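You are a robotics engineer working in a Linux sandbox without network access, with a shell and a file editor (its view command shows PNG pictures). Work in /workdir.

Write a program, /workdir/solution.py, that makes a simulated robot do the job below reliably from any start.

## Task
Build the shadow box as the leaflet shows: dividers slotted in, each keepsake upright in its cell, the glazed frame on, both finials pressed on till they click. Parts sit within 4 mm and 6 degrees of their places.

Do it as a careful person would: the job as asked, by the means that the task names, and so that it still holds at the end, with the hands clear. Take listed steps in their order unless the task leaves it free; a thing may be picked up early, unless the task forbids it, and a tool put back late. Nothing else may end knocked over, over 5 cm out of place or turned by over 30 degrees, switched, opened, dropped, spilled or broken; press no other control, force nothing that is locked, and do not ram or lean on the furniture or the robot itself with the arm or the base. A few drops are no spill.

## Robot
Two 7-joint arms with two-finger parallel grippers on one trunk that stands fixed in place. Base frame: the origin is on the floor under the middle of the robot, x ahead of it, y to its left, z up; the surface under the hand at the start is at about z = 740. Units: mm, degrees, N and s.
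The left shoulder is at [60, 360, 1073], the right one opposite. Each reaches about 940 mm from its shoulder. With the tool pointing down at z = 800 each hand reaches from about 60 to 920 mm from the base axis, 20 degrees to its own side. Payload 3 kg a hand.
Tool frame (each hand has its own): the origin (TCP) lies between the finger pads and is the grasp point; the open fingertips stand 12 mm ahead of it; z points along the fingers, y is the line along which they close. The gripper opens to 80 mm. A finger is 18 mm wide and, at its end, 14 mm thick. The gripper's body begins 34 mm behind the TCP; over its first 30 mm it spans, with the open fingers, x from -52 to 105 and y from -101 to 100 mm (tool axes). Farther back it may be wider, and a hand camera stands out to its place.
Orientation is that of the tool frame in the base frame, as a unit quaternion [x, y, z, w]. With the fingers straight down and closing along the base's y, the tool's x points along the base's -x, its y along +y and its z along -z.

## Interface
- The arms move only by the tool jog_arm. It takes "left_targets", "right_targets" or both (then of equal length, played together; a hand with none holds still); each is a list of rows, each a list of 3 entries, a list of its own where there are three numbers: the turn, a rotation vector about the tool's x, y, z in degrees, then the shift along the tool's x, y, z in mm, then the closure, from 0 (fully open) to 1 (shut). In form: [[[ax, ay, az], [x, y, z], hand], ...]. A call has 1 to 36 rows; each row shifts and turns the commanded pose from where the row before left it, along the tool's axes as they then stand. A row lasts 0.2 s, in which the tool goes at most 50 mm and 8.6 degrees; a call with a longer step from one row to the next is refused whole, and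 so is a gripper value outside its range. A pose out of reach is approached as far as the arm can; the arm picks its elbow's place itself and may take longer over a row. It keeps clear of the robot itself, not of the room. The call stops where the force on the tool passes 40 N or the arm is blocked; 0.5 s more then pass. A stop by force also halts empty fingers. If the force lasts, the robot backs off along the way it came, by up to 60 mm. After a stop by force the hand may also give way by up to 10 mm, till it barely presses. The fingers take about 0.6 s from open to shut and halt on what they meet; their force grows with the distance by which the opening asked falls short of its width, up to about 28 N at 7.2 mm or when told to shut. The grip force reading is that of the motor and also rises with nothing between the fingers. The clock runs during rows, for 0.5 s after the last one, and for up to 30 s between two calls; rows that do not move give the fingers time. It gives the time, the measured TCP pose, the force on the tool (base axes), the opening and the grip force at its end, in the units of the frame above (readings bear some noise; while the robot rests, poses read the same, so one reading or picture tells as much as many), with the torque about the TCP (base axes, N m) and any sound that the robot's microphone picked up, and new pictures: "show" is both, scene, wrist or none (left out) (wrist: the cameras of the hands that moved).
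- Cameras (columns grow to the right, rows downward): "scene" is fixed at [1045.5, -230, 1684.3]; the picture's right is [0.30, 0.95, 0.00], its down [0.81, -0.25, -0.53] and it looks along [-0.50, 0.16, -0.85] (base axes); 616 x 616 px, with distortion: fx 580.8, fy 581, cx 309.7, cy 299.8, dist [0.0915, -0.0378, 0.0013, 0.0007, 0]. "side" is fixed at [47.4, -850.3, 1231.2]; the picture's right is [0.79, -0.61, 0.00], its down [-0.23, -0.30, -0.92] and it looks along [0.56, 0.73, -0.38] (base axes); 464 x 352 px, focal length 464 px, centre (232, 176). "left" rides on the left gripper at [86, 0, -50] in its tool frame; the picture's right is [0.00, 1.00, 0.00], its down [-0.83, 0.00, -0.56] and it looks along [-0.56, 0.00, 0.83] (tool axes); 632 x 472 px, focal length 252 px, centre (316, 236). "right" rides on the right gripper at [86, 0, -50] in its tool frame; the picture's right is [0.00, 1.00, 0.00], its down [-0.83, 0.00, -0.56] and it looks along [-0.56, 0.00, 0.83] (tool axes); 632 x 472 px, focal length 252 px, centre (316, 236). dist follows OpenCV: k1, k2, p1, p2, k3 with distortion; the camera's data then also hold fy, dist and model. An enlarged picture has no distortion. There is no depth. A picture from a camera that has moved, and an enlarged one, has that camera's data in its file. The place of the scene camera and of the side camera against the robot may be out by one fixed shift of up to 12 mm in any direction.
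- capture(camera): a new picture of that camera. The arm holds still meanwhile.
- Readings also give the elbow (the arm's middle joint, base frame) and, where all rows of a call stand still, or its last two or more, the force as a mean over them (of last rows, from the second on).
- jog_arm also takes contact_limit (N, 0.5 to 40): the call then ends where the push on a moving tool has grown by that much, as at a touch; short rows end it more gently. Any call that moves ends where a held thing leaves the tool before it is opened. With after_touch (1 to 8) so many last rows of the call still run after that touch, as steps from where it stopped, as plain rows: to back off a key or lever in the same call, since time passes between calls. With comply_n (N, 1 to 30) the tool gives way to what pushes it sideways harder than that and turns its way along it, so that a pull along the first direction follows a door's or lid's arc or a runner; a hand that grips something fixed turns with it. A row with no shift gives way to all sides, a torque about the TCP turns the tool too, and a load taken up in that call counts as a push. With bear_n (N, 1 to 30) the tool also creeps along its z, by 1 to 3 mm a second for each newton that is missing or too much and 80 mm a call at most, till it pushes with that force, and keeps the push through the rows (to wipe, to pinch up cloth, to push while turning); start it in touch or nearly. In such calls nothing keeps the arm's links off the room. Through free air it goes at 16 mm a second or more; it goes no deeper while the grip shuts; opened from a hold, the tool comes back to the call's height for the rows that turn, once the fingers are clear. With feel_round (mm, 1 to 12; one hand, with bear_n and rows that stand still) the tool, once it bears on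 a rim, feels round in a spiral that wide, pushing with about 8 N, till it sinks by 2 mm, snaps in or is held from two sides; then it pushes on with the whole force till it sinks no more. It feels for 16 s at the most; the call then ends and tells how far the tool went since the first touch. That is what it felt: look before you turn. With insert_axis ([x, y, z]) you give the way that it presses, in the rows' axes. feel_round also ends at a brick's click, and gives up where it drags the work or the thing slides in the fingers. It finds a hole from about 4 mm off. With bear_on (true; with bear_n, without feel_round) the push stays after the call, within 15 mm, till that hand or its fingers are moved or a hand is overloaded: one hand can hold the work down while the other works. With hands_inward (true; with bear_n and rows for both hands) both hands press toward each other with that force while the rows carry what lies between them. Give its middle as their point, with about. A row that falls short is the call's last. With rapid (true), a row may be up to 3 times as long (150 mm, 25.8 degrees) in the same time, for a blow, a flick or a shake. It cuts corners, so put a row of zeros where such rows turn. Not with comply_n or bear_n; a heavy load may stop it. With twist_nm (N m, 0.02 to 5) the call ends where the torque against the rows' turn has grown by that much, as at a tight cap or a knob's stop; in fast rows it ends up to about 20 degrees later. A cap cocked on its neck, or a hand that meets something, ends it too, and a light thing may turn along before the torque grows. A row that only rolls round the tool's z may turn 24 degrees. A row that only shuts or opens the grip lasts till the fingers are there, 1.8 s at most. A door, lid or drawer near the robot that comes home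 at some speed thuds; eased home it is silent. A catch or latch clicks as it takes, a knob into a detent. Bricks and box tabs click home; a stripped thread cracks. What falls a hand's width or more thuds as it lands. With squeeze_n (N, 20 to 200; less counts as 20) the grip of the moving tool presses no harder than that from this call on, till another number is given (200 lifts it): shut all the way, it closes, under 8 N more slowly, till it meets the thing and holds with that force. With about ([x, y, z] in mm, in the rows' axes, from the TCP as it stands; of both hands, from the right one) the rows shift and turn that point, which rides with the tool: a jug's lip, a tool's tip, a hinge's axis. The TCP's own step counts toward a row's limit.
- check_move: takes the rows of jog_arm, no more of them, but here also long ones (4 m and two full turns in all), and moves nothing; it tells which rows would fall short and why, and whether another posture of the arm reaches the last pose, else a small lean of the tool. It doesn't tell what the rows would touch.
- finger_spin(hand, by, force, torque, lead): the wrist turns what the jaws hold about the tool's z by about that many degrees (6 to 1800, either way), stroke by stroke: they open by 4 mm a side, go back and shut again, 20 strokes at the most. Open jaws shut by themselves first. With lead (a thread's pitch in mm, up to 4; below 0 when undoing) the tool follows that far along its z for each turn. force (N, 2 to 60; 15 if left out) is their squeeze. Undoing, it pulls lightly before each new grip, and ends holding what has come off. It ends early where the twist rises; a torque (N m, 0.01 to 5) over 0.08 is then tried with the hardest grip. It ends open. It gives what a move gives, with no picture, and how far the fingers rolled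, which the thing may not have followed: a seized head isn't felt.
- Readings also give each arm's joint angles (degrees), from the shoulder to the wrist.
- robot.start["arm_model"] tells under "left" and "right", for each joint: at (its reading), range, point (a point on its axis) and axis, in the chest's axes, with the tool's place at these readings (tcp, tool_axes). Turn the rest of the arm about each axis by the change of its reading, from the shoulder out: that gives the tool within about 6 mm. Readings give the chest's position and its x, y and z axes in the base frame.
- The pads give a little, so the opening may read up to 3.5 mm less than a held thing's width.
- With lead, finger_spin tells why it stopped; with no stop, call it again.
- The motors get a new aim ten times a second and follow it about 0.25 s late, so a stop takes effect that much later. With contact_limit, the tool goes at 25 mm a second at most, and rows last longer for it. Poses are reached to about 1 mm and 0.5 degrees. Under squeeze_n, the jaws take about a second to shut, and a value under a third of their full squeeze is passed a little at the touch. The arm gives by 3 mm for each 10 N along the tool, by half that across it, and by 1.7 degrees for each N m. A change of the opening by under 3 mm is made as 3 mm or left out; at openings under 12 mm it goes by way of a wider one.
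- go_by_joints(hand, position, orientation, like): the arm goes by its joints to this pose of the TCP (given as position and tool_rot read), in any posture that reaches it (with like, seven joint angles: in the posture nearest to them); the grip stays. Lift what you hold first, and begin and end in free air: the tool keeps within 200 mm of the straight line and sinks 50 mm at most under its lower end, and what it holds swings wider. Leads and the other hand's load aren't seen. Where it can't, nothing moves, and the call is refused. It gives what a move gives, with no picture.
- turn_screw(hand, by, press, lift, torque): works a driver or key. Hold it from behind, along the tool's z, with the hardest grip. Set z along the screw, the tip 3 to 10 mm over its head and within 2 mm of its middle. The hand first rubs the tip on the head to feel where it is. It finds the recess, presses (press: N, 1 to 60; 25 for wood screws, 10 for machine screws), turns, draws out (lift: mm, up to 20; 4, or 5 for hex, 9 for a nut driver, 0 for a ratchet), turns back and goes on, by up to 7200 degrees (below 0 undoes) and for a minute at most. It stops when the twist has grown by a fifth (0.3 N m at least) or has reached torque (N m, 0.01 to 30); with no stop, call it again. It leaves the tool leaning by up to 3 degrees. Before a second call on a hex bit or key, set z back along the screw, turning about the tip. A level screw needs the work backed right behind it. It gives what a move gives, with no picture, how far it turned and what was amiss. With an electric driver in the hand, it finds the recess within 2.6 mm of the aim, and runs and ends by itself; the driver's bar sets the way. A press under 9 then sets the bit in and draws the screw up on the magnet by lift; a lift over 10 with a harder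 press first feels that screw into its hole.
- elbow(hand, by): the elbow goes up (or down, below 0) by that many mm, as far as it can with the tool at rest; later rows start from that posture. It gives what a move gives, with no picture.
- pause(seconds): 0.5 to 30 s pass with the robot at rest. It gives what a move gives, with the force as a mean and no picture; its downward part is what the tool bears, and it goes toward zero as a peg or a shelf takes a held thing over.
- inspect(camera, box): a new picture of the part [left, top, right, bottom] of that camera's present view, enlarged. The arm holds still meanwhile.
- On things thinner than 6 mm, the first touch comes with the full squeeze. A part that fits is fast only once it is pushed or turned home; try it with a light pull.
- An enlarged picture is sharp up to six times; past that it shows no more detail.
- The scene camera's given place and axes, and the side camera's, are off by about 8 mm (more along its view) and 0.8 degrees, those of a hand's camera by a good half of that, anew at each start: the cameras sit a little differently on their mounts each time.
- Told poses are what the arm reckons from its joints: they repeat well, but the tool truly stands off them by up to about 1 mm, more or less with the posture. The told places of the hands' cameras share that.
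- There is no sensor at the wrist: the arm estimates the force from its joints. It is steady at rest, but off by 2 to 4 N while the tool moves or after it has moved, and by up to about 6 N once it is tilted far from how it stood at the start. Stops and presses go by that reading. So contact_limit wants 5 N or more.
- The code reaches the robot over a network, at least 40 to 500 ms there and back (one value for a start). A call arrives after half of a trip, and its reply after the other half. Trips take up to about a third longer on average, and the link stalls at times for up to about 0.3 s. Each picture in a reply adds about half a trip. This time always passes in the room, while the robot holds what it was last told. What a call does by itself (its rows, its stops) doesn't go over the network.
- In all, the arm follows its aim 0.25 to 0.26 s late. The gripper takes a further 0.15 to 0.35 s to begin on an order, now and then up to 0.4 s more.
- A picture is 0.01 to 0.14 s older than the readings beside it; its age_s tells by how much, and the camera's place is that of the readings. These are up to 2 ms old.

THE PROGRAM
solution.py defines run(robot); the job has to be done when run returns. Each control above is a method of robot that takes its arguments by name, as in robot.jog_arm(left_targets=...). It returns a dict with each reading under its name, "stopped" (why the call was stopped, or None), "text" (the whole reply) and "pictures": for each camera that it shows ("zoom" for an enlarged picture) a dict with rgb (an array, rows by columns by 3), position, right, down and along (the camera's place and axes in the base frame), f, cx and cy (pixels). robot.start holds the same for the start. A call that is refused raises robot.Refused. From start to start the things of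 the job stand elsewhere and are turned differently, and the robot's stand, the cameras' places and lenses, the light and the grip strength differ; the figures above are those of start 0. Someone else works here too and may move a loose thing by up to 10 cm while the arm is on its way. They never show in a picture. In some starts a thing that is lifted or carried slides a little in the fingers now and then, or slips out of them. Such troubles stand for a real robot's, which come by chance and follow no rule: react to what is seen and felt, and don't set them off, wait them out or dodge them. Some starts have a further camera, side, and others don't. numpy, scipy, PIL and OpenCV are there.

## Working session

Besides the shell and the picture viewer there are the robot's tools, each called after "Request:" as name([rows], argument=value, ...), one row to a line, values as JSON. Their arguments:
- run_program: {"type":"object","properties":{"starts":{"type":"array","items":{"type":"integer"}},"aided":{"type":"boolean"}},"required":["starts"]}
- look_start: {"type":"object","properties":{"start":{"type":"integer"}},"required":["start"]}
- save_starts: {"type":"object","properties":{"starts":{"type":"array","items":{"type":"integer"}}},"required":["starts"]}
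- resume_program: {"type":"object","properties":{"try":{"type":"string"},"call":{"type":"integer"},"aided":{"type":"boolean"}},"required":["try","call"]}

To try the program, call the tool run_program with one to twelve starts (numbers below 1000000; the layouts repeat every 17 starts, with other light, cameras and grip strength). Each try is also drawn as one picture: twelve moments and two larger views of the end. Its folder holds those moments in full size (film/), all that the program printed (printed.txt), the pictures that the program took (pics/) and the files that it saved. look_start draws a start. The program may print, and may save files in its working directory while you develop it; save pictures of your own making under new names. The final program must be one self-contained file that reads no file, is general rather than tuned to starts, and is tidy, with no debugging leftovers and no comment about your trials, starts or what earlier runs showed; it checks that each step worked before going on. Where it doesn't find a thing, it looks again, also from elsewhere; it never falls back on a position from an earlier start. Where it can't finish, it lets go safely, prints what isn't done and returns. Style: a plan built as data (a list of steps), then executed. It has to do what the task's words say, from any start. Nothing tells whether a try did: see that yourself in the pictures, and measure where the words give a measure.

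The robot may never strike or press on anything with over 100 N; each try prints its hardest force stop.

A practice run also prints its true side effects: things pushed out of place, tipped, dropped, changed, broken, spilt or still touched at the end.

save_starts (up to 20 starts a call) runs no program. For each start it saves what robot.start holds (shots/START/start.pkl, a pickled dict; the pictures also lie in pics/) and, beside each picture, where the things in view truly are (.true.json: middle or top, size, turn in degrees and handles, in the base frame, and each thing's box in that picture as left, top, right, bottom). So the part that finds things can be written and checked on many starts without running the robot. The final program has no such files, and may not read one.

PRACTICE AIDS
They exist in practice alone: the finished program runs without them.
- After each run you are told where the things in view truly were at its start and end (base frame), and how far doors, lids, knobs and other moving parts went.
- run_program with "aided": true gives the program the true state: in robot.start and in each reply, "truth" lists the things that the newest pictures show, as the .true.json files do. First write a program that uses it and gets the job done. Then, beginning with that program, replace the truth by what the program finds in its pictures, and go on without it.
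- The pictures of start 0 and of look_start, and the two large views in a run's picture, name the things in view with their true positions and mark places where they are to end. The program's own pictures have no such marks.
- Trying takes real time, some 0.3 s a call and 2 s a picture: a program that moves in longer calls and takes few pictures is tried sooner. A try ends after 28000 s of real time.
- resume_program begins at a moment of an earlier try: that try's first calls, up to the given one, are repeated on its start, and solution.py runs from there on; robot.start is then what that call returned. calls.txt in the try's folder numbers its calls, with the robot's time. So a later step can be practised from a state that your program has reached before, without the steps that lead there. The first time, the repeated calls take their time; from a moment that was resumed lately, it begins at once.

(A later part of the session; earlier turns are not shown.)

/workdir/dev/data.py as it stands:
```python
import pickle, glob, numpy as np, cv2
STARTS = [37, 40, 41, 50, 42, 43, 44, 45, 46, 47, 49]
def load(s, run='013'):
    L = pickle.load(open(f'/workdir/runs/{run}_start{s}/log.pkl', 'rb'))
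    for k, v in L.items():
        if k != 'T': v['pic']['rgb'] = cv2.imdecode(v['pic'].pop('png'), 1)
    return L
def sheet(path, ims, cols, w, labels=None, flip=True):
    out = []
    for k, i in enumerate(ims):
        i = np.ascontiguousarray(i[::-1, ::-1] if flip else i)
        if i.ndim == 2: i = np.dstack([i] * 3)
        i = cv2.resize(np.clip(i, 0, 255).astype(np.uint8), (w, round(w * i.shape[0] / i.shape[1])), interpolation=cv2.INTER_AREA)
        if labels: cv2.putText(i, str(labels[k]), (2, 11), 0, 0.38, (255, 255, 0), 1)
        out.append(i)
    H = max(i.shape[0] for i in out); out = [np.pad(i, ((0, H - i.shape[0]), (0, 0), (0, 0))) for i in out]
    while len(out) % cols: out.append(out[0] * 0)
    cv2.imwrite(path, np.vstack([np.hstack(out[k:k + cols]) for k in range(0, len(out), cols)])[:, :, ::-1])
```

Request:
run_program(starts=[119,120,121,123,124,125,126,127,128,129,131,132], aided=true)

```text
start 119: the program ran to its end; ended at 811 s after 590 calls; force stops 0; side effects: none; picture: runs/020_start119/film.png
truly, at the start (base frame, mm): shadow box case middle [650.0, -50.0, 774.0], turned -90.0 degrees; long teal divider middle [644.0, 220.0, 766.0], turned -90.0 degrees; short yellow divider middle [712.0, 220.0, 766.0], turned -90.0 degrees; long teal divider middle [678.0, 220.0, 766.0], turned -90.0 degrees; short yellow divider middle [746.0, 220.0, 766.0], turned -90.0 degrees; red cotton reel middle [448.0, 124.0, 760.0], turned -81.0 degrees; white watch face middle [521.0, 180.0, 753.0], turned -175.0 degrees; tiny green ink bottle middle [471.0, 337.0, 760.0], turned -143.0 degrees; orange toadstool middle [552.0, 320.0, 761.0], turned 178.0 degrees; pink cast rose middle [492.0, -105.0, 757.0], turned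 73.0 degrees; blue thimble middle [466.0, 247.0, 759.0], turned 77.0 degrees; gold cog middle [421.0, -127.0, 751.0], turned 123.0 degrees; purple china knob middle [441.0, -229.0, 759.0], turned 149.0 degrees; small brown nest middle [426.0, 45.0, 757.0], turned -133.0 degrees; glazed gold frame middle [601.0, -415.0, 754.0], turned 90.0 degrees; black finial middle [565.0, -189.0, 756.0], turned 158.0 degrees
truly, at the end (base frame, mm): shadow box case middle [649.0, -39.0, 774.0], turned -87.0 degrees; long teal divider middle [610.0, -41.0, 767.0], turned -87.0 degrees; short yellow divider middle [641.0, -73.0, 767.0], turned 3.0 degrees; long teal divider middle [668.0, -38.0, 767.0], turned -87.0 degrees; short yellow divider middle [746.0, 220.0, 766.0], turned -90.0 degrees; red cotton reel middle [448.0, 124.0, 760.0], turned -81.0 degrees; white watch face middle [521.0, 180.0, 753.0], turned -175.0 degrees; tiny green ink bottle middle [471.0, 337.0, 760.0], turned -143.0 degrees; orange toadstool middle [552.0, 320.0, 761.0], turned 178.0 degrees; pink cast rose middle [492.0, -105.0, 757.0], turned 73.0 degrees; blue thimble middle [466.0, 247.0, 759.0], turned 77.0 degrees; gold cog middle [421.0, -127.0, 751.0], turned 123.0 degrees; purple china knob middle [441.0, -229.0, 759.0], turned 149.0 degrees; small brown nest middle [426.0, 45.0, 757.0], turned -133.0 degrees; glazed gold frame middle [601.0, -415.0, 754.0], turned 90.0 degrees; black finial middle [565.0, -189.0, 756.0], turned 158.0 degrees
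Stopped: the short divider would not go down. Not done: short divider at (33, 0) in th
902s cpu 40s n 590 FINAL ; 256:short divider would not go down; 586:short divider would not go down

start 120: the program ran to its end; ended at 867 s after 489 calls; force stops 0; side effects: none; picture: runs/020_start120/film.png
truly, at the start (base frame, mm): shadow box case middle [600.0, 0.0, 774.0], turned -90.0 degrees; long teal divider middle [594.0, 270.0, 766.0], turned -90.0 degrees; short yellow divider middle [662.0, 270.0, 766.0], turned -90.0 degrees; long teal divider middle [628.0, 270.0, 766.0], turned -90.0 degrees; short yellow divider middle [696.0, 270.0, 766.0], turned -90.0 degrees; red cotton reel middle [440.0, -70.0, 760.0], turned -90.0 degrees; white watch face middle [478.0, 160.0, 753.0], turned -177.0 degrees; tiny green ink bottle middle [465.0, 394.0, 760.0], turned -85.0 degrees; orange toadstool middle [467.0, 349.0, 761.0], turned -180.0 degrees; pink cast rose middle [450.0, -300.0, 757.0], turned -153.0 degrees; blue thimble middle [389.0, 28.0, 759.0], turned -169.0 degrees; gold cog middle [378.0, -136.0, 752.0], turned -122.0 degrees; purple china knob middle [404.0, -210.0, 759.0], turned -6.0 degrees; small brown nest middle [402.0, 116.0, 760.0], turned 145.0 degrees; glazed gold frame middle [610.0, -275.0, 754.0], turned -90.0 degrees; black finial middle [453.0, 17.0, 756.0], turned -131.0 degrees
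truly, at the end (base frame, mm): shadow box case middle [602.0, 0.0, 774.0], turned -90.0 degrees; long teal divider middle [564.0, 0.0, 767.0], turned -90.0 degrees; short yellow divider middle [654.0, 268.0, 765.0], turned -90.0 degrees; long teal divider middle [621.0, 0.0, 767.0], turned -90.0 degrees; short yellow divider middle [700.0, 270.0, 766.0], turned -90.0 degrees; red cotton reel middle [440.0, -70.0, 760.0], turned -90.0 degrees; white watch face middle [478.0, 160.0, 753.0], turned -177.0 degrees; tiny green ink bottle middle [465.0, 394.0, 760.0], turned -85.0 degrees; orange toadstool middle [467.0, 349.0, 761.0], turned -180.0 degrees; pink cast rose middle [450.0, -300.0, 757.0], turned -153.0 degrees; blue thimble middle [389.0, 28.0, 759.0], turned -169.0 degrees; gold cog middle [378.0, -136.0, 752.0], turned -122.0 degrees; purple china knob middle [404.0, -210.0, 759.0], turned -6.0 degrees; small brown nest middle [402.0, 116.0, 760.0], turned 145.0 degrees; glazed gold frame middle [610.0, -275.0, 754.0], turned -90.0 degrees; black finial middle [453.0, 17.0, 756.0], turned -131.0 degrees
Stopped: the short divider has been moved. Not done: short divider at (33, 0) in th
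735s cpu 38s n 489 FINAL ; 202:short divider would not go down; 240:short divider would not go down; 271:fingers missed short divider; 295:short divider has been moved; 318:short divider has been moved; 343:short divider has been moved; 367:short divider has been moved; 389:short divider has been moved; 411:short divider has been moved; 435:short

start 121: the program ran to its end; ended at 1222 s after 847 calls; force stops 0; side effects: none; picture: runs/020_start121/film.png
truly, at the start (base frame, mm): shadow box case middle [599.0, 0.0, 774.0], turned -90.0 degrees; long teal divider middle [594.0, 270.0, 766.0], turned -90.0 degrees; short yellow divider middle [662.0, 270.0, 766.0], turned -90.0 degrees; long teal divider middle [628.0, 270.0, 766.0], turned -90.0 degrees; short yellow divider middle [696.0, 270.0, 766.0], turned -90.0 degrees; red cotton reel middle [404.0, -351.0, 760.0], turned -147.0 degrees; white watch face middle [506.0, 202.0, 753.0], turned 19.0 degrees; tiny green ink bottle middle [416.0, -81.0, 760.0], turned 164.0 degrees; orange toadstool middle [456.0, 298.0, 761.0], turned -46.0 degrees; pink cast rose middle [375.0, 9.0, 753.0], turned 77.0 degrees; blue thimble middle [372.0, 206.0, 751.0], turned -144.0 degrees; gold cog middle [440.0, 70.0, 754.0], turned -90.0 degrees; purple china knob middle [468.0, -182.0, 759.0], turned -120.0 degrees; small brown nest middle [373.0, 139.0, 756.0], turned -34.0 degrees; glazed gold frame middle [610.0, -275.0, 754.0], turned -90.0 degrees; black finial middle [437.0, -275.0, 756.0], turned 143.0 degrees
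truly, at the end (base frame, mm): shadow box case middle [599.0, 6.0, 774.0], turned -90.0 degrees; long teal divider middle [561.0, 6.0, 767.0], turned -90.0 degrees; short yellow divider middle [590.0, -28.0, 767.0], turned 0.0 degrees; long teal divider middle [619.0, 6.0, 767.0], turned -90.0 degrees; short yellow divider middle [590.0, 39.0, 767.0], turned 0.0 degrees; red cotton reel middle [404.0, -351.0, 760.0], turned -147.0 degrees; white watch face middle [506.0, 202.0, 753.0], turned 19.0 degrees; tiny green ink bottle middle [416.0, -81.0, 760.0], turned 164.0 degrees; orange toadstool middle [456.0, 298.0, 761.0], turned -46.0 degrees; pink cast rose middle [375.0, 9.0, 753.0], turned 77.0 degrees; blue thimble middle [372.0, 206.0, 751.0], turned -144.0 degrees; gold cog middle [440.0, 70.0, 754.0], turned -90.0 degrees; purple china knob middle [468.0, -182.0, 759.0], turned -120.0 degrees; small brown nest middle [374.0, 139.0, 756.0], turned -34.0 degrees; glazed gold frame middle [610.0, -275.0, 754.0], turned -90.0 degrees; black finial middle [437.0, -275.0, 756.0], turned 143.0 degrees
Stopped: the fingers met something on their way to the short divider. Not done: short divider at (-33, 0) in t
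1232s cpu 49s n 847 FINAL ; 262:long divider would not go down; 358:stopped in row 1 (left hand): held thing; 495:fingers met something on their way to sh; 520:fingers met something on their way to sh; 843:fingers met something on their way to sh

start 123: the program ran to its end; ended at 811 s after 459 calls; force stops 0; side effects: none; picture: runs/020_start123/film.png
truly, at the start (base frame, mm): shadow box case middle [500.0, -50.0, 774.0], turned -90.0 degrees; long teal divider middle [494.0, 220.0, 766.0], turned -90.0 degrees; short yellow divider middle [562.0, 220.0, 766.0], turned -90.0 degrees; long teal divider middle [528.0, 220.0, 766.0], turned -90.0 degrees; short yellow divider middle [596.0, 220.0, 766.0], turned -90.0 degrees; red cotton reel middle [314.0, 121.0, 760.0], turned 121.0 degrees; white watch face middle [385.0, 247.0, 753.0], turned -166.0 degrees; tiny green ink bottle middle [319.0, 229.0, 760.0], turned 132.0 degrees; orange toadstool middle [368.0, 383.0, 757.0], turned 82.0 degrees; pink cast rose middle [264.0, -344.0, 749.0], turned 91.0 degrees; blue thimble middle [343.0, -57.0, 759.0], turned 101.0 degrees; gold cog middle [422.0, 149.0, 754.0], turned -81.0 degrees; purple china knob middle [322.0, -110.0, 759.0], turned -85.0 degrees; small brown nest middle [321.0, 311.0, 760.0], turned -105.0 degrees; glazed gold frame middle [510.0, -325.0, 754.0], turned -90.0 degrees; black finial middle [327.0, -193.0, 756.0], turned -31.0 degrees
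truly, at the end (base frame, mm): shadow box case middle [507.0, -51.0, 774.0], turned -92.0 degrees; long teal divider middle [494.0, 220.0, 766.0], turned -90.0 degrees; short yellow divider middle [562.0, 220.0, 766.0], turned -90.0 degrees; long teal divider middle [526.0, -52.0, 767.0], turned -92.0 degrees; short yellow divider middle [596.0, 220.0, 766.0], turned -90.0 degrees; red cotton reel middle [314.0, 121.0, 760.0], turned 121.0 degrees; white watch face middle [385.0, 247.0, 753.0], turned -166.0 degrees; tiny green ink bottle middle [319.0, 229.0, 760.0], turned 132.0 degrees; orange toadstool middle [368.0, 383.0, 757.0], turned 82.0 degrees; pink cast rose middle [264.0, -344.0, 749.0], turned 91.0 degrees; blue thimble middle [343.0, -57.0, 759.0], turned 101.0 degrees; gold cog middle [422.0, 149.0, 754.0], turned -81.0 degrees; purple china knob middle [322.0, -110.0, 759.0], turned -85.0 degrees; small brown nest middle [321.0, 311.0, 760.0], turned -105.0 degrees; glazed gold frame middle [510.0, -325.0, 754.0], turned -90.0 degrees; black finial middle [327.0, -193.0, 756.0], turned -31.0 degrees
Stopped: the long divider would not go down. Not done: long divider at (0, 29) in the
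810s cpu 35s n 459 FINAL long d[57.5 -2.3 -0.5]t0; 122:long divider would not go down; 455:long divider would not go down

start 124: the program ran to its end; ended at 1150 s after 731 calls; force stops 0; side effects: none; picture: runs/020_start124/film.png
truly, at the start (base frame, mm): shadow box case middle [500.0, -50.0, 774.0], turned -90.0 degrees; long teal divider middle [494.0, 220.0, 766.0], turned -90.0 degrees; short yellow divider middle [562.0, 220.0, 766.0], turned -90.0 degrees; long teal divider middle [528.0, 220.0, 766.0], turned -90.0 degrees; short yellow divider middle [596.0, 220.0, 766.0], turned -90.0 degrees; red cotton reel middle [355.0, 113.0, 760.0], turned 80.0 degrees; white watch face middle [318.0, -64.0, 753.0], turned 73.0 degrees; tiny green ink bottle middle [288.0, 88.0, 760.0], turned -112.0 degrees; orange toadstool middle [454.0, 322.0, 761.0], turned 59.0 degrees; pink cast rose middle [278.0, -152.0, 754.0], turned 103.0 degrees; blue thimble middle [366.0, 316.0, 759.0], turned 175.0 degrees; gold cog middle [305.0, -309.0, 754.0], turned 174.0 degrees; purple china knob middle [315.0, 255.0, 759.0], turned 65.0 degrees; small brown nest middle [300.0, 175.0, 760.0], turned -56.0 degrees; glazed gold frame middle [510.0, -325.0, 754.0], turned -90.0 degrees; black finial middle [277.0, 30.0, 748.0], turned -25.0 degrees
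truly, at the end (base frame, mm): shadow box case middle [499.0, -53.0, 774.0], turned -90.0 degrees; long teal divider middle [518.0, -53.0, 767.0], turned -90.0 degrees; short yellow divider middle [489.0, -86.0, 767.0], turned 0.0 degrees; long teal divider middle [460.0, -53.0, 767.0], turned -90.0 degrees; short yellow divider middle [489.0, -21.0, 767.0], turned 0.0 degrees; red cotton reel middle [355.0, 113.0, 760.0], turned 80.0 degrees; white watch face middle [318.0, -64.0, 753.0], turned 73.0 degrees; tiny green ink bottle middle [288.0, 88.0, 760.0], turned -112.0 degrees; orange toadstool middle [454.0, 322.0, 761.0], turned 59.0 degrees; pink cast rose middle [278.0, -152.0, 754.0], turned 103.0 degrees; blue thimble middle [366.0, 316.0, 759.0], turned 175.0 degrees; gold cog middle [305.0, -309.0, 754.0], turned 174.0 degrees; purple china knob middle [315.0, 255.0, 759.0], turned 65.0 degrees; small brown nest middle [300.0, 175.0, 760.0], turned -56.0 degrees; glazed gold frame middle [510.0, -325.0, 754.0], turned -90.0 degrees; black finial middle [277.0, 30.0, 748.0], turned -25.0 degrees
Stopped: it did not come to rest in its place. Not done: short divider at (-33, 0) in t
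1174s cpu 44s n 731 FINAL ; 727:it did not come to rest in its place

start 125: the program ran to its end; ended at 759 s after 496 calls; force stops 0; side effects: none; picture: runs/020_start125/film.png
truly, at the start (base frame, mm): shadow box case middle [500.0, -50.0, 774.0], turned -90.0 degrees; long teal divider middle [494.0, 220.0, 766.0], turned -90.0 degrees; short yellow divider middle [562.0, 220.0, 766.0], turned -90.0 degrees; long teal divider middle [528.0, 220.0, 766.0], turned -90.0 degrees; short yellow divider middle [596.0, 220.0, 766.0], turned -90.0 degrees; red cotton reel middle [315.0, -377.0, 760.0], turned 155.0 degrees; white watch face middle [455.0, 380.0, 750.0], turned -46.0 degrees; tiny green ink bottle middle [254.0, 222.0, 752.0], turned -26.0 degrees; orange toadstool middle [348.0, 338.0, 761.0], turned 159.0 degrees; pink cast rose middle [277.0, -116.0, 753.0], turned 162.0 degrees; blue thimble middle [577.0, 89.0, 759.0], turned 42.0 degrees; gold cog middle [318.0, -38.0, 754.0], turned 88.0 degrees; purple china knob middle [310.0, 124.0, 759.0], turned -148.0 degrees; small brown nest middle [367.0, 222.0, 760.0], turned -79.0 degrees; glazed gold frame middle [510.0, -325.0, 754.0], turned -90.0 degrees; black finial middle [368.0, -141.0, 756.0], turned -93.0 degrees
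truly, at the end (base frame, mm): shadow box case middle [497.0, -51.0, 774.0], turned -91.0 degrees; long teal divider middle [458.0, -51.0, 767.0], turned -91.0 degrees; short yellow divider middle [562.0, 220.0, 766.0], turned -90.0 degrees; long teal divider middle [516.0, -51.0, 767.0], turned -91.0 degrees; short yellow divider middle [596.0, 220.0, 766.0], turned -90.0 degrees; red cotton reel middle [315.0, -377.0, 760.0], turned 155.0 degrees; white watch face middle [455.0, 380.0, 750.0], turned -46.0 degrees; tiny green ink bottle middle [254.0, 222.0, 752.0], turned -26.0 degrees; orange toadstool middle [348.0, 338.0, 761.0], turned 159.0 degrees; pink cast rose middle [277.0, -116.0, 753.0], turned 162.0 degrees; blue thimble middle [577.0, 89.0, 759.0], turned 42.0 degrees; gold cog middle [318.0, -38.0, 754.0], turned 88.0 degrees; purple china knob middle [310.0, 124.0, 759.0], turned -148.0 degrees; small brown nest middle [367.0, 222.0, 760.0], turned -79.0 degrees; glazed gold frame middle [510.0, -325.0, 754.0], turned -90.0 degrees; black finial middle [368.0, -141.0, 756.0], turned -93.0 degrees
Stopped: the long divider would not go down. Not done: long divider at (0, -29) in th
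810s cpu 36s n 496 FINAL ; 162:long divider would not go down; 234:long divider would not go down; 492:long divider would not go down

start 126: the program ran to its end; ended at 1175 s after 744 calls; force stops 0; side effects: none; picture: runs/020_start126/film.png
truly, at the start (base frame, mm): shadow box case middle [600.0, 0.0, 774.0], turned -90.0 degrees; long teal divider middle [594.0, 270.0, 766.0], turned -90.0 degrees; short yellow divider middle [662.0, 270.0, 766.0], turned -90.0 degrees; long teal divider middle [628.0, 270.0, 766.0], turned -90.0 degrees; short yellow divider middle [696.0, 270.0, 766.0], turned -90.0 degrees; red cotton reel middle [370.0, 57.0, 756.0], turned -87.0 degrees; white watch face middle [380.0, 293.0, 752.0], turned 73.0 degrees; tiny green ink bottle middle [418.0, 224.0, 760.0], turned -128.0 degrees; orange toadstool middle [433.0, 172.0, 761.0], turned 165.0 degrees; pink cast rose middle [386.0, -335.0, 757.0], turned 98.0 degrees; blue thimble middle [581.0, 446.0, 749.0], turned -1.0 degrees; gold cog middle [646.0, -167.0, 754.0], turned 123.0 degrees; purple china knob middle [510.0, -146.0, 759.0], turned -110.0 degrees; small brown nest middle [523.0, 155.0, 760.0], turned -88.0 degrees; glazed gold frame middle [649.0, -356.0, 754.0], turned -158.0 degrees; black finial middle [427.0, -181.0, 756.0], turned -141.0 degrees
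truly, at the end (base frame, mm): shadow box case middle [601.0, 7.0, 774.0], turned -89.0 degrees; long teal divider middle [562.0, 6.0, 767.0], turned -90.0 degrees; short yellow divider middle [591.0, -26.0, 767.0], turned 1.0 degrees; long teal divider middle [620.0, 7.0, 767.0], turned -90.0 degrees; short yellow divider middle [591.0, 39.0, 767.0], turned 0.0 degrees; red cotton reel middle [370.0, 57.0, 756.0], turned -87.0 degrees; white watch face middle [380.0, 293.0, 752.0], turned 73.0 degrees; tiny green ink bottle middle [418.0, 224.0, 760.0], turned -128.0 degrees; orange toadstool middle [433.0, 172.0, 761.0], turned 165.0 degrees; pink cast rose middle [386.0, -335.0, 757.0], turned 98.0 degrees; blue thimble middle [581.0, 446.0, 749.0], turned -1.0 degrees; gold cog middle [646.0, -167.0, 754.0], turned 123.0 degrees; purple china knob middle [510.0, -146.0, 759.0], turned -110.0 degrees; small brown nest middle [523.0, 155.0, 760.0], turned -88.0 degrees; glazed gold frame middle [649.0, -356.0, 754.0], turned -158.0 degrees; black finial middle [427.0, -181.0, 756.0], turned -141.0 degrees
Stopped: it did not come to rest in its place. Not done: short divider at (-33, 0) in t
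1163s cpu 45s n 744 FINAL ; 740:it did not come to rest in its place

start 127: the program ran to its end; ended at 692 s after 470 calls; force stops 0; side effects: none; picture: runs/020_start127/film.png
truly, at the start (base frame, mm): shadow box case middle [650.0, -50.0, 774.0], turned -90.0 degrees; long teal divider middle [644.0, 220.0, 766.0], turned -90.0 degrees; short yellow divider middle [712.0, 220.0, 766.0], turned -90.0 degrees; long teal divider middle [678.0, 220.0, 766.0], turned -90.0 degrees; short yellow divider middle [746.0, 220.0, 766.0], turned -90.0 degrees; red cotton reel middle [426.0, 29.0, 758.0], turned -137.0 degrees; white watch face middle [541.0, 235.0, 753.0], turned 14.0 degrees; tiny green ink bottle middle [466.0, 187.0, 760.0], turned -132.0 degrees; orange toadstool middle [497.0, 108.0, 761.0], turned -108.0 degrees; pink cast rose middle [436.0, -288.0, 757.0], turned -119.0 degrees; blue thimble middle [457.0, 273.0, 759.0], turned -120.0 degrees; gold cog middle [419.0, -114.0, 750.0], turned 152.0 degrees; purple china knob middle [447.0, -52.0, 759.0], turned -89.0 degrees; small brown nest middle [493.0, 326.0, 760.0], turned 117.0 degrees; glazed gold frame middle [638.0, -349.0, 754.0], turned -4.0 degrees; black finial middle [425.0, -336.0, 748.0], turned 60.0 degrees
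truly, at the end (base frame, mm): shadow box case middle [662.0, -50.0, 774.0], turned -90.0 degrees; long teal divider middle [644.0, 220.0, 766.0], turned -90.0 degrees; short yellow divider middle [712.0, 220.0, 766.0], turned -90.0 degrees; long teal divider middle [682.0, -50.0, 767.0], turned -90.0 degrees; short yellow divider middle [746.0, 220.0, 766.0], turned -90.0 degrees; red cotton reel middle [426.0, 29.0, 758.0], turned -137.0 degrees; white watch face middle [541.0, 235.0, 753.0], turned 14.0 degrees; tiny green ink bottle middle [466.0, 187.0, 760.0], turned -132.0 degrees; orange toadstool middle [497.0, 108.0, 761.0], turned -108.0 degrees; pink cast rose middle [436.0, -288.0, 757.0], turned -119.0 degrees; blue thimble middle [457.0, 273.0, 759.0], turned -120.0 degrees; gold cog middle [419.0, -114.0, 750.0], turned 152.0 degrees; purple china knob middle [447.0, -52.0, 759.0], turned -89.0 degrees; small brown nest middle [493.0, 326.0, 760.0], turned 117.0 degrees; glazed gold frame middle [638.0, -349.0, 754.0], turned -4.0 degrees; black finial middle [425.0, -336.0, 748.0], turned 60.0 degrees
Stopped: the long divider would not go down. Not done: long divider at (0, 29) in the
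740s cpu 35s n 470 FINAL long d[58.5  0.  -0.5]t0; 133:long divider would not go down; 466:long divider would not go down

start 128: the program ran to its end; ended at 1391 s after 947 calls; force stops 0; side effects: none; picture: runs/020_start128/film.png
truly, at the start (base frame, mm): shadow box case middle [650.0, 0.0, 774.0], turned -90.0 degrees; long teal divider middle [644.0, 270.0, 766.0], turned -90.0 degrees; short yellow divider middle [712.0, 270.0, 766.0], turned -90.0 degrees; long teal divider middle [678.0, 270.0, 766.0], turned -90.0 degrees; short yellow divider middle [746.0, 270.0, 766.0], turned -90.0 degrees; red cotton reel middle [490.0, -70.0, 760.0], turned -90.0 degrees; white watch face middle [501.0, 303.0, 753.0], turned 93.0 degrees; tiny green ink bottle middle [540.0, 395.0, 760.0], turned 80.0 degrees; orange toadstool middle [659.0, 403.0, 761.0], turned 79.0 degrees; pink cast rose middle [420.0, -25.0, 749.0], turned 149.0 degrees; blue thimble middle [422.0, 164.0, 751.0], turned -88.0 degrees; gold cog middle [444.0, 62.0, 754.0], turned 139.0 degrees; purple china knob middle [463.0, -167.0, 759.0], turned 104.0 degrees; small brown nest middle [481.0, 200.0, 760.0], turned 103.0 degrees; glazed gold frame middle [660.0, -275.0, 754.0], turned -90.0 degrees; black finial middle [613.0, -130.0, 756.0], turned 179.0 degrees
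truly, at the end (base frame, mm): shadow box case middle [650.0, 0.0, 774.0], turned -89.0 degrees; long teal divider middle [611.0, -1.0, 767.0], turned -89.0 degrees; short yellow divider middle [641.0, -34.0, 767.0], turned 1.0 degrees; long teal divider middle [669.0, 0.0, 767.0], turned -89.0 degrees; short yellow divider middle [640.0, 34.0, 767.0], turned 1.0 degrees; red cotton reel middle [697.0, 67.0, 766.0], turned -89.0 degrees; white watch face middle [698.0, 1.0, 759.0], turned 94.0 degrees; tiny green ink bottle middle [700.0, -66.0, 766.0], turned 81.0 degrees; orange toadstool middle [639.0, 66.0, 767.0], turned 44.0 degrees; pink cast rose middle [641.0, 0.0, 763.0], turned 115.0 degrees; blue thimble middle [642.0, -66.0, 765.0], turned -122.0 degrees; gold cog middle [581.0, 65.0, 760.0], turned 141.0 degrees; purple china knob middle [582.0, -2.0, 765.0], turned 105.0 degrees; small brown nest middle [585.0, -68.0, 766.0], turned 104.0 degrees; glazed gold frame middle [640.0, 0.0, 788.0], turned -89.0 degrees; black finial middle [642.0, -103.0, 803.0], turned 90.0 degrees
1325s cpu 75s n 947 FINAL ; 20:right camera did not make out case

start 129: the program ran to its end; ended at 1465 s after 1072 calls; force stops 1, the hardest at 40 N; side effects: none; picture: runs/020_start129/film.png
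truly, at the start (base frame, mm): shadow box case middle [550.0, 0.0, 774.0], turned -90.0 degrees; long teal divider middle [544.0, 270.0, 766.0], turned -90.0 degrees; short yellow divider middle [612.0, 270.0, 766.0], turned -90.0 degrees; long teal divider middle [578.0, 270.0, 766.0], turned -90.0 degrees; short yellow divider middle [646.0, 270.0, 766.0], turned -90.0 degrees; red cotton reel middle [324.0, -238.0, 757.0], turned 108.0 degrees; white watch face middle [426.0, 231.0, 753.0], turned -76.0 degrees; tiny green ink bottle middle [398.0, 411.0, 760.0], turned -159.0 degrees; orange toadstool middle [405.0, 299.0, 761.0], turned 177.0 degrees; pink cast rose middle [414.0, -343.0, 757.0], turned -35.0 degrees; blue thimble middle [453.0, 360.0, 759.0], turned 41.0 degrees; gold cog middle [325.0, 45.0, 751.0], turned -32.0 degrees; purple china knob middle [408.0, 159.0, 759.0], turned -41.0 degrees; small brown nest middle [343.0, 301.0, 760.0], turned -34.0 degrees; glazed gold frame middle [560.0, -275.0, 754.0], turned -90.0 degrees; black finial middle [349.0, -327.0, 756.0], turned 26.0 degrees
truly, at the end (base frame, mm): shadow box case middle [552.0, 0.0, 774.0], turned -88.0 degrees; long teal divider middle [514.0, -1.0, 767.0], turned -88.0 degrees; short yellow divider middle [544.0, -34.0, 767.0], turned 2.0 degrees; long teal divider middle [572.0, 0.0, 767.0], turned -88.0 degrees; short yellow divider middle [542.0, 33.0, 767.0], turned 2.0 degrees; red cotton reel middle [600.0, 67.0, 766.0], turned 110.0 degrees; white watch face middle [601.0, 1.0, 759.0], turned -75.0 degrees; tiny green ink bottle middle [603.0, -64.0, 766.0], turned -159.0 degrees; orange toadstool middle [540.0, 66.0, 767.0], turned 125.0 degrees; pink cast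 rose middle [543.0, 1.0, 763.0], turned -71.0 degrees; blue thimble middle [544.0, -65.0, 765.0], turned 6.0 degrees; gold cog middle [483.0, 64.0, 760.0], turned -28.0 degrees; purple china knob middle [485.0, -2.0, 765.0], turned -77.0 degrees; small brown nest middle [486.0, -68.0, 766.0], turned -33.0 degrees; glazed gold frame middle [544.0, -1.0, 788.0], turned -89.0 degrees; black finial middle [540.0, 102.0, 803.0], turned -64.0 degrees
Stopped: no hand can get at the finial. Not done: finial at (-103, 0) in the cas
1495s cpu 84s n 1072 FINAL ; 234:short divider would not go down; 822:stopped in row 10 (right hand): held thi; 836:aside finial; 836:no hand can get at finial; 1068:no hand can get at finial

start 131: the program ran to its end; ended at 1347 s after 806 calls; force stops 0; side effects: none; picture: runs/020_start131/film.png
truly, at the start (base frame, mm): shadow box case middle [500.0, 0.0, 774.0], turned -90.0 degrees; long teal divider middle [494.0, 270.0, 766.0], turned -90.0 degrees; short yellow divider middle [562.0, 270.0, 766.0], turned -90.0 degrees; long teal divider middle [528.0, 270.0, 766.0], turned -90.0 degrees; short yellow divider middle [596.0, 270.0, 766.0], turned -90.0 degrees; red cotton reel middle [287.0, 45.0, 760.0], turned -84.0 degrees; white watch face middle [310.0, 122.0, 753.0], turned -96.0 degrees; tiny green ink bottle middle [507.0, 431.0, 756.0], turned 13.0 degrees; orange toadstool middle [373.0, 396.0, 761.0], turned 35.0 degrees; pink cast rose middle [308.0, -95.0, 757.0], turned -170.0 degrees; blue thimble middle [318.0, 263.0, 759.0], turned 176.0 degrees; gold cog middle [357.0, 314.0, 754.0], turned -165.0 degrees; purple china knob middle [411.0, 183.0, 759.0], turned -5.0 degrees; small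 brown nest middle [569.0, 403.0, 760.0], turned 20.0 degrees; glazed gold frame middle [510.0, -275.0, 754.0], turned -90.0 degrees; black finial middle [355.0, 0.0, 756.0], turned 108.0 degrees
truly, at the end (base frame, mm): shadow box case middle [502.0, 1.0, 774.0], turned -91.0 degrees; long teal divider middle [464.0, 1.0, 767.0], turned -91.0 degrees; short yellow divider middle [492.0, -32.0, 767.0], turned 0.0 degrees; long teal divider middle [522.0, 1.0, 767.0], turned -91.0 degrees; short yellow divider middle [494.0, 35.0, 767.0], turned -1.0 degrees; red cotton reel middle [549.0, 68.0, 766.0], turned -82.0 degrees; white watch face middle [550.0, 1.0, 759.0], turned -97.0 degrees; tiny green ink bottle middle [550.0, -64.0, 766.0], turned 86.0 degrees; orange toadstool middle [495.0, 68.0, 767.0], turned -1.0 degrees; pink cast rose middle [493.0, 2.0, 763.0], turned 151.0 degrees; blue thimble middle [492.0, -65.0, 765.0], turned -166.0 degrees; gold cog middle [435.0, 68.0, 760.0], turned -165.0 degrees; purple china knob middle [435.0, 3.0, 765.0], turned -5.0 degrees; small brown nest middle [434.0, -64.0, 766.0], turned 18.0 degrees; glazed gold frame middle [494.0, 1.0, 788.0], turned -91.0 degrees; black finial middle [492.0, -102.0, 803.0], turned 109.0 degrees
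1278s cpu 69s n 806 FINAL cotton[-2.6  1.9 -0.5]t0; 229:short divider would not go down

start 132: the program ran to its end; ended at 3200 s after 2131 calls; force stops 1, the hardest at 40 N; side effects: none; picture: runs/020_start132/film.png
truly, at the start (base frame, mm): shadow box case middle [699.0, 0.0, 774.0], turned -90.0 degrees; long teal divider middle [694.0, 270.0, 766.0], turned -90.0 degrees; short yellow divider middle [762.0, 270.0, 766.0], turned -90.0 degrees; long teal divider middle [728.0, 270.0, 766.0], turned -90.0 degrees; short yellow divider middle [796.0, 270.0, 766.0], turned -90.0 degrees; red cotton reel middle [476.0, -135.0, 758.0], turned 108.0 degrees; white watch face middle [616.0, 162.0, 753.0], turned 162.0 degrees; tiny green ink bottle middle [577.0, 325.0, 760.0], turned -152.0 degrees; orange toadstool middle [638.0, 351.0, 761.0], turned 25.0 degrees; pink cast rose middle [476.0, -227.0, 753.0], turned 171.0 degrees; blue thimble middle [731.0, 412.0, 759.0], turned -4.0 degrees; gold cog middle [630.0, 244.0, 754.0], turned -176.0 degrees; purple china knob middle [640.0, -215.0, 759.0], turned -176.0 degrees; small brown nest middle [473.0, 111.0, 756.0], turned -85.0 degrees; glazed gold frame middle [717.0, -370.0, 754.0], turned 14.0 degrees; black finial middle [471.0, -46.0, 748.0], turned -2.0 degrees
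truly, at the end (base frame, mm): shadow box case middle [700.0, 0.0, 774.0], turned -90.0 degrees; long teal divider middle [661.0, 0.0, 767.0], turned -89.0 degrees; short yellow divider middle [690.0, -33.0, 767.0], turned 0.0 degrees; long teal divider middle [720.0, 1.0, 767.0], turned -90.0 degrees; short yellow divider middle [690.0, 34.0, 767.0], turned 0.0 degrees; red cotton reel middle [748.0, 66.0, 766.0], turned 110.0 degrees; white watch face middle [748.0, 0.0, 759.0], turned 163.0 degrees; tiny green ink bottle middle [748.0, -66.0, 766.0], turned -151.0 degrees; orange toadstool middle [688.0, 67.0, 767.0], turned -11.0 degrees; pink cast rose middle [691.0, 1.0, 763.0], turned 135.0 degrees; blue thimble middle [691.0, -65.0, 765.0], turned -3.0 degrees; gold cog middle [632.0, 64.0, 760.0], turned -175.0 degrees; purple china knob middle [633.0, 0.0, 765.0], turned -175.0 degrees; small brown nest middle [634.0, -66.0, 766.0], turned -84.0 degrees; glazed gold frame middle [692.0, 0.0, 788.0], turned 90.0 degrees; black finial middle [471.0, -46.0, 748.0], turned -2.0 degrees
Stopped: the fingers met something on their way to the finial. Not done: finial at (103, 0) in the case
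2483s cpu 130s n 2131 FINAL toadst[-2.5  1.   0. ]t0; 162:short divider would not go down; 201:short divider would not go down; 884:finial was not found; 1052:finial was not found; 1141:left hand fell short; 1306:finial was not found; 1353:stopped in row 12 (right hand): force on; 1520:finial was not found; 1688:finial was not found; 1855:finial was
```

```bash
cd /workdir && cat dev/lg.sh && cat dev/mk.py && cat dev/r.py
```

```text
#!/bin/bash
# lg.sh run from to [width]
awk -F'[][]' -v a=$2 -v b=$3 '$2>=a && $2<=b' /workdir/runs/$1/log.txt | sed "s/{'contact_limit': 7}/CL/; s/true tilt/tt/; s/stopped in row [0-9]* ([a-z]* hand)//; s/TOUCH.*\"/TOUCH/" | tr -s ' ' | cut -c1-${4:-190}
"""mk.py [final] | [run first last]: assemble solution.py"""
import sys, glob, pickle
s = ''.join(open(n).read() for n in sorted(glob.glob('/workdir/src/p*.py')))
if sys.argv[1:] != ['final']:
    d = open('/workdir/dev/log.py').read()
    if len(sys.argv) > 2:
        first = int(sys.argv[2]); n, st = pickle.load(open(f'/workdir/runs/{sys.argv[1]}/log.pkl', 'rb'))['states'][first]
        d = d.replace('#RESUME#', f'RESUME = {pickle.dumps((first, n, st))!r}; LAST = {sys.argv[3] if len(sys.argv) > 3 else 99}'); print('resume at call', n)
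    s += d
open('/workdir/solution.py', 'w').write(s); compile(s, 'solution.py', 'exec')
"""replay helpers: views of a logged run"""
import sys, time, glob, pickle; sys.path.insert(0,'dev')
from data import sheet
exec(''.join(open(n).read() for n in sorted(glob.glob('src/p*.py'))))
np.set_printoptions(suppress=True,precision=1,linewidth=200)
class A:
    def load_hulls(s): return s._load
KINDS={k.name:k for k in (MAT,RACK,CASE,FRAME,LONG_DIVIDER,SHORT_DIVIDER,*[s.kind for s in PLAN])}
_KEY = {'ink bottle': 'bottle', 'watch face': 'watch', 'cotton reel': 'reel', 'china knob': 'knob', 'glazed frame': 'frame', 'long divider': 'teal', 'short divider': 'yellow'}
class Run:
    def __init__(s,name):
        s.name=name; s.L=pickle.load(open(glob.glob(f'runs/{name}*/log.pkl')[0] if '_' not in name else f'runs/{name}/log.pkl','rb')); s.end=s.L['end']; s.rec={v['n']:v for v in s.L['views']}; s.fits=s.L['fits']
        s.arms={}
        for h,(p,R,wb) in s.end['arms'].items(): a=s.arms[h]=A(); a.mount=Pose(p,R); a.white_balance=wb; a.name=h
    def view(s,n):
        v=s.rec[n]; a=s.arms[v['hand']]; a.measured=Pose(*v['tool']); a.opening=v['opening']; a._load=v['load']
        p=dict(v['pic']); p['rgb']=cv2.imdecode(p['png'],1); return View(p,a)
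    def scene(s,fit=None):
        sc=Scene(); sc.mat=Pose(*s.end['mat'])
        if fit and 'known' in fit:
            pool=[sc.case,sc.rack,*sc.parts]
            for n,p,R in fit['known']:
                t=[t for t in pool if t.kind.name==n and t.pose is None][0]; t.pose=Pose(p,R)
        return sc
    def truth(s,n,kind,pose):
        ts=[t for t in s.rec[n]['truth'] or [] if _KEY.get(kind.name,kind.name) in t['name']]
        m=pose(kind.middle if kind is not CASE else (0,9.5,26.5))
        if not ts: return None,None
        t=min(ts,key=lambda t:np.linalg.norm(m-t['centre'])); return m-t['centre'],t
def draw(p,pose):
    v=p.view; px=np.dstack(np.meshgrid(*[np.arange(p.SIZE)]*2))/p.zoom+p.origin
    im=np.nan_to_num(v.sample(v.rgb,px)); lab=p.labels(pose).astype(np.float32)
    e=(lab!=np.roll(lab,1,0))|(lab!=np.roll(lab,1,1)); im[e]=(255,255,0); im[~p.seen]*=.5
    return im
```

```bash
cd /workdir && dev/lg.sh 020_start123 30 160 200 | grep -v align
```

```text
[31] calibrate left [489.7 -48.9 747.6] yaw 90.1 tilt 0.0 q 0.85 [ 0.5 3.1 -12.8]
[31] calibrate left [511.8 -49.6 748. ] yaw 179.8 tilt 0.0 q 0.35 [-1. -1.9 14.3]
[31] edges mat [3, 5, 8, 10] shift [ 0.7 1.2 -0. ] 0.09 tilt 0.0 q 0.49 
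[32] elbow {'hand': 'left', 'by': 150} [227.9, 309.0, 1348.1] [213.9, 294.1, 1353.0] ['left hand out of reach, approached as far as the arm can: row 1']
[58] assign glazed frame True [ 508.8 -321.2 748. ] yaw 90.0 tilt 0.0
[58] assign long divider True [492.8 218.8 753. ] yaw 90.0 tilt 0.0
[58] assign long divider True [528.8 218.8 753. ] yaw 90.0 tilt 0.0
[58] assign short divider True [594.8 220.8 753. ] yaw 90.0 tilt 0.0
[58] assign short divider True [560.8 218.8 753. ] yaw 90.0 tilt 0.0
[58] assign ink bottle True [318.8 228.8 746. ] yaw 0.0 tilt 0.0
[58] assign watch face True [384.8 248.8 746. ] yaw 0.0 tilt 0.0
[58] assign cotton reel True [314.8 122.8 746. ] yaw 0.0 tilt 0.0
[58] assign thimble True [342.8 -57.2 746. ] yaw 0.0 tilt 0.0
[58] assign rose True [ 266.8 -343.2 746. ] yaw 0.0 tilt 0.0
[58] assign toadstool True [368.8 382.8 746. ] yaw 0.0 tilt 0.0
[58] assign nest True [320.8 310.8 746. ] yaw 0.0 tilt 0.0
[58] assign china knob True [ 320.8 -109.2 746. ] yaw 0.0 tilt 0.0
[58] assign cog True [422.8 150.8 746. ] yaw 0.0 tilt 0.0
[58] assign finial True [ 370.8 -365.2 746. ] yaw 0.0 tilt 0.0
[58] assign finial True [ 326.8 -191.2 746. ] yaw 0.0 tilt 0.0
[58] STEP 0 long divider at (0, 29) in the case
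[63] edges long divider [61, 63] shift [-1.3 1.6 -0. ] 0.17 tilt 0.0 q 0.63 ERR [-0.5 0.4 0.5] tt 0 yaw -90.0
[63] edges long divider [61, 63] shift [-1.3 1.6 -0. ] 0.17 tilt 0.0 q 0.63 ERR [-0.5 0.4 0.5] tt 0 yaw -90.0
[63] edges long divider [61, 63] shift [-1.2 1.7 -1.4] 0.16 tilt 0.6 q 0.79 ERR [-0.4 0.4 -0.9] tt 0 yaw -90.0
[63] edges long divider [61, 63] shift [ 0.1 0.2 -1.4] -0.02 tilt 0.6 q 0.79 ERR [-0.4 0.4 -0.9] tt 0 yaw -90.0
[63] examined long divider [527.5 220.4 753. ] yaw 90.2 tilt 0.0 ERR [-0.5 0.4 0.5] tt 0 yaw -90.0
[63] misplacement [269.4 1. ]
[68] elbow {'hand': 'left', 'by': 150} [300.1, 242.0, 1260.0] [271.2, 214.0, 1275.1] ['left hand out of reach, approached as far as the arm can: row 1']
[70] edges case [67, 70] shift [-0.1 -0.5 -0. ] -0.02 tilt 0.0 q 0.76 ERR [-0.9 0.6 0.5] tt 0 yaw -90.0
[70] edges case [67, 70] shift [-0.1 -0.5 -0. ] -0.02 tilt 0.0 q 0.76 ERR [-0.9 0.6 0.5] tt 0 yaw -90.0
[70] transfer left cost 4.6 open 18.5 drop 0 grip [ 0. 0. 25.] pick [527.5 220.4 778. ] [ 0. 0. -0. -89.8] put [518.7 -48.9 779. ] [ 0. -0. 0. -89.9]
[76] edges long divider [76] shift [ 0.2 -0.1 -0. ] -0.10 tilt 0.0 q 0.74 ERR [-0.3 0.3 0.5] tt 0 yaw -90.0
[77] jog left CL [527.8, 220.1, 778.4] F [-3.6, 0.3, 0.1] w 18.9 []
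[79] picked w 3.3 short [0.2 0. 0.5]
[81] edges case [81] shift [ 0.1 0.3 -0.7] 0.00 tilt 0.0 q 0.98 ERR [-0.7 0.9 -0.2] tt 0 yaw -90.0
[85] jog left CL [518.5, -50.1, 779.2] F [-3.4, 0.2, 2.6] w 3.3 []
[92] edges case [90, 92] shift [ 0.3 0.2 -0. ] 0.01 tilt 0.0 q 0.73 ERR [0.4 0.7 0.5] tt 0 yaw -90.0
[92] edges case [90, 92] shift [ 0.3 0.2 -0. ] 0.01 tilt 0.0 q 0.73 ERR [0.4 0.7 0.5] tt 0 yaw -90.0
[92] examined case [489.9 -49.3 748. ] yaw -90.0 tilt 0.0 ERR [0.4 0.7 0.5] tt 0 yaw -90.0
[97] edges long divider [95, 97] shift [-0.1 -1. -0. ] 0.16 tilt 0.0 q 0.47 ERR [-0.6 0.2 0.5] tt 0 yaw -90.0
[97] edges long divider [95, 97] shift [-0.1 -1. -0. ] 0.16 tilt 0.0 q 0.47 ERR [-0.6 0.2 0.5] tt 0 yaw -90.0
[97] edges long divider [95, 97] shift [-0.1 -0.4 -1.5] -0.88 tilt 1.7 q 0.50 ERR [-0.6 0.3 -1.3] tt 0 yaw -90.0
[97] edges long divider [95, 97] shift [-0. 0.5 -1.8] -1.03 tilt 1.7 q 0.50 ERR [-0.6 0.3 -1.3] tt 0 yaw -90.0
[97] examined long divider [518.4 -50.3 752.2] yaw -90.7 tilt 1.7 ERR [-0.6 0.3 -1.3] tt 0 yaw -90.0
[97] misplacement [2.6 4.7]
[104] edges case [102, 104] shift [0.2 0.1 0. ] 0.08 tilt 0.0 q 0.86 ERR [0.6 0.9 0.5] tt 0 yaw -90.0
[104] edges case [102, 104] shift [0.2 0.1 0. ] 0.08 tilt 0.0 q 0.86 ERR [0.6 0.9 0.5] tt 0 yaw -90.0
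[104] transfer right cost 5.7 open 18.5 drop 0 grip [ 0. 0. 25.] pick [518.4 -51. 777.2] [ 1.7 -0. 0. 89.3] put [518.9 -49.2 779. ] [ 0. 0. -0. 90.]
[108] edges long divider [108] shift [ 0.7 -0.2 -0. ] 0.94 tilt 1.7 q 0.69 ERR [ 0.2 0.1 -1.3] tt 0 yaw -90.0
[109] jog right CL [518.6, -51.1, 776.9] F [0.5, 0.4, 2.2] w 18.9 []
[111] picked w 3.3 short [-0.2 0. -0.2]
[113] edges case [113] shift [-0.4 -0.9 -0.1] -0.11 tilt 0.0 q 0.93 ERR [ 0.2 -0. 0.4] tt 0 yaw -90.0
[116] jog right CL [519.5, -49.3, 804.1] F [2.0, -2.0, 2.7] w 3.3 [": TOUCH]
[122] jog right CL [519.4, -47.9, 795.4] F [1.6, -0.8, 0.5] w 3.6 [": TOUCH]
[122] SETBACK the long divider would not go down
[125] jog right CL [518.4, -50.8, 778.1] F [0.5, 0.4, 4.3] w 3.3 []
[133] edges case [131, 133] shift [-0.7 -0.1 -0. ] -0.11 tilt 0.0 q 0.72 ERR [-0. 0.7 0.5] tt 0 yaw -90.0
[133] edges case [131, 133] shift [-0.7 -0.1 -0. ] -0.11 tilt 0.0 q 0.72 ERR [-0. 0.7 0.5] tt 0 yaw -90.0
[133] examined case [489.5 -49.3 748. ] yaw -90.0 tilt 0.0 ERR [-0. 0.7 0.5] tt 0 yaw -90.0
[138] edges long divider [136, 138] shift [0.6 1.9 0. ] 0.26 tilt 0.0 q 0.50 ERR [-0. 1.4 0.5] tt 0 yaw -90.0
[138] edges long divider [136, 138] shift [0.6 1.9 0. ] 0.26 tilt 0.0 q 0.51 ERR [-0. 1.4 0.5] tt 0 yaw -90.0
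[138] edges long divider [136, 138] shift [ 1.1 1.5 -0.8] -0.39 tilt 1.9 q 0.61 ERR [ 0.5 1.5 -1. ] tt 0 yaw -90.0
[138] edges long divider [136, 138] shift [ 0.4 -0.3 -1.4] -0.70 tilt 2.1 q 0.61 ERR [ 0.4 1.6 -0.9] tt 0 yaw -90.0
[138] examined long divider [519.5 -49. 752.5] yaw 89.1 tilt 1.9 ERR [ 0.5 1.5 -1. ] tt 0 yaw -90.0
[138] misplacement [2.8 4.8]
[144] edges case [142, 144] shift [ 0. 0.1 -0. ] -0.07 tilt 0.0 q 0.76 ERR [-0. 0.8 0.5] tt 0 yaw -90.0
[144] edges case [142, 144] shift [ 0. 0.1 -0. ] -0.07 tilt 0.0 q 0.76 ERR [-0. 0.8 0.5] tt 0 yaw -90.0
[144] transfer right cost 3.7 open 18.5 drop 0 grip [ 0. 0. 25.] pick [519.5 -48.2 777.5] [-1.9 0.1 0. 89.1] put [518.5 -49.3 779. ] [ 0. -0. 0. 90.]
[150] edges long divider [150] shift [-0.3 -0.1 0. ] 0.65 tilt 1.9 q 0.75 ERR [ 0.2 1.4 -1. ] tt 0 yaw -90.0
[151] jog right CL [519.7, -48.3, 776.6] F [0.1, 1.4, 0.1] w 18.9 []
[153] picked w 3.3 short [-0.1 0. -0.8]
[155] edges case [155] shift [ 1.8 0.8 -0.3] -0.06 tilt 0.0 q 0.87 ERR [0.8 1.5 0.2] tt 0 yaw -90.0
```

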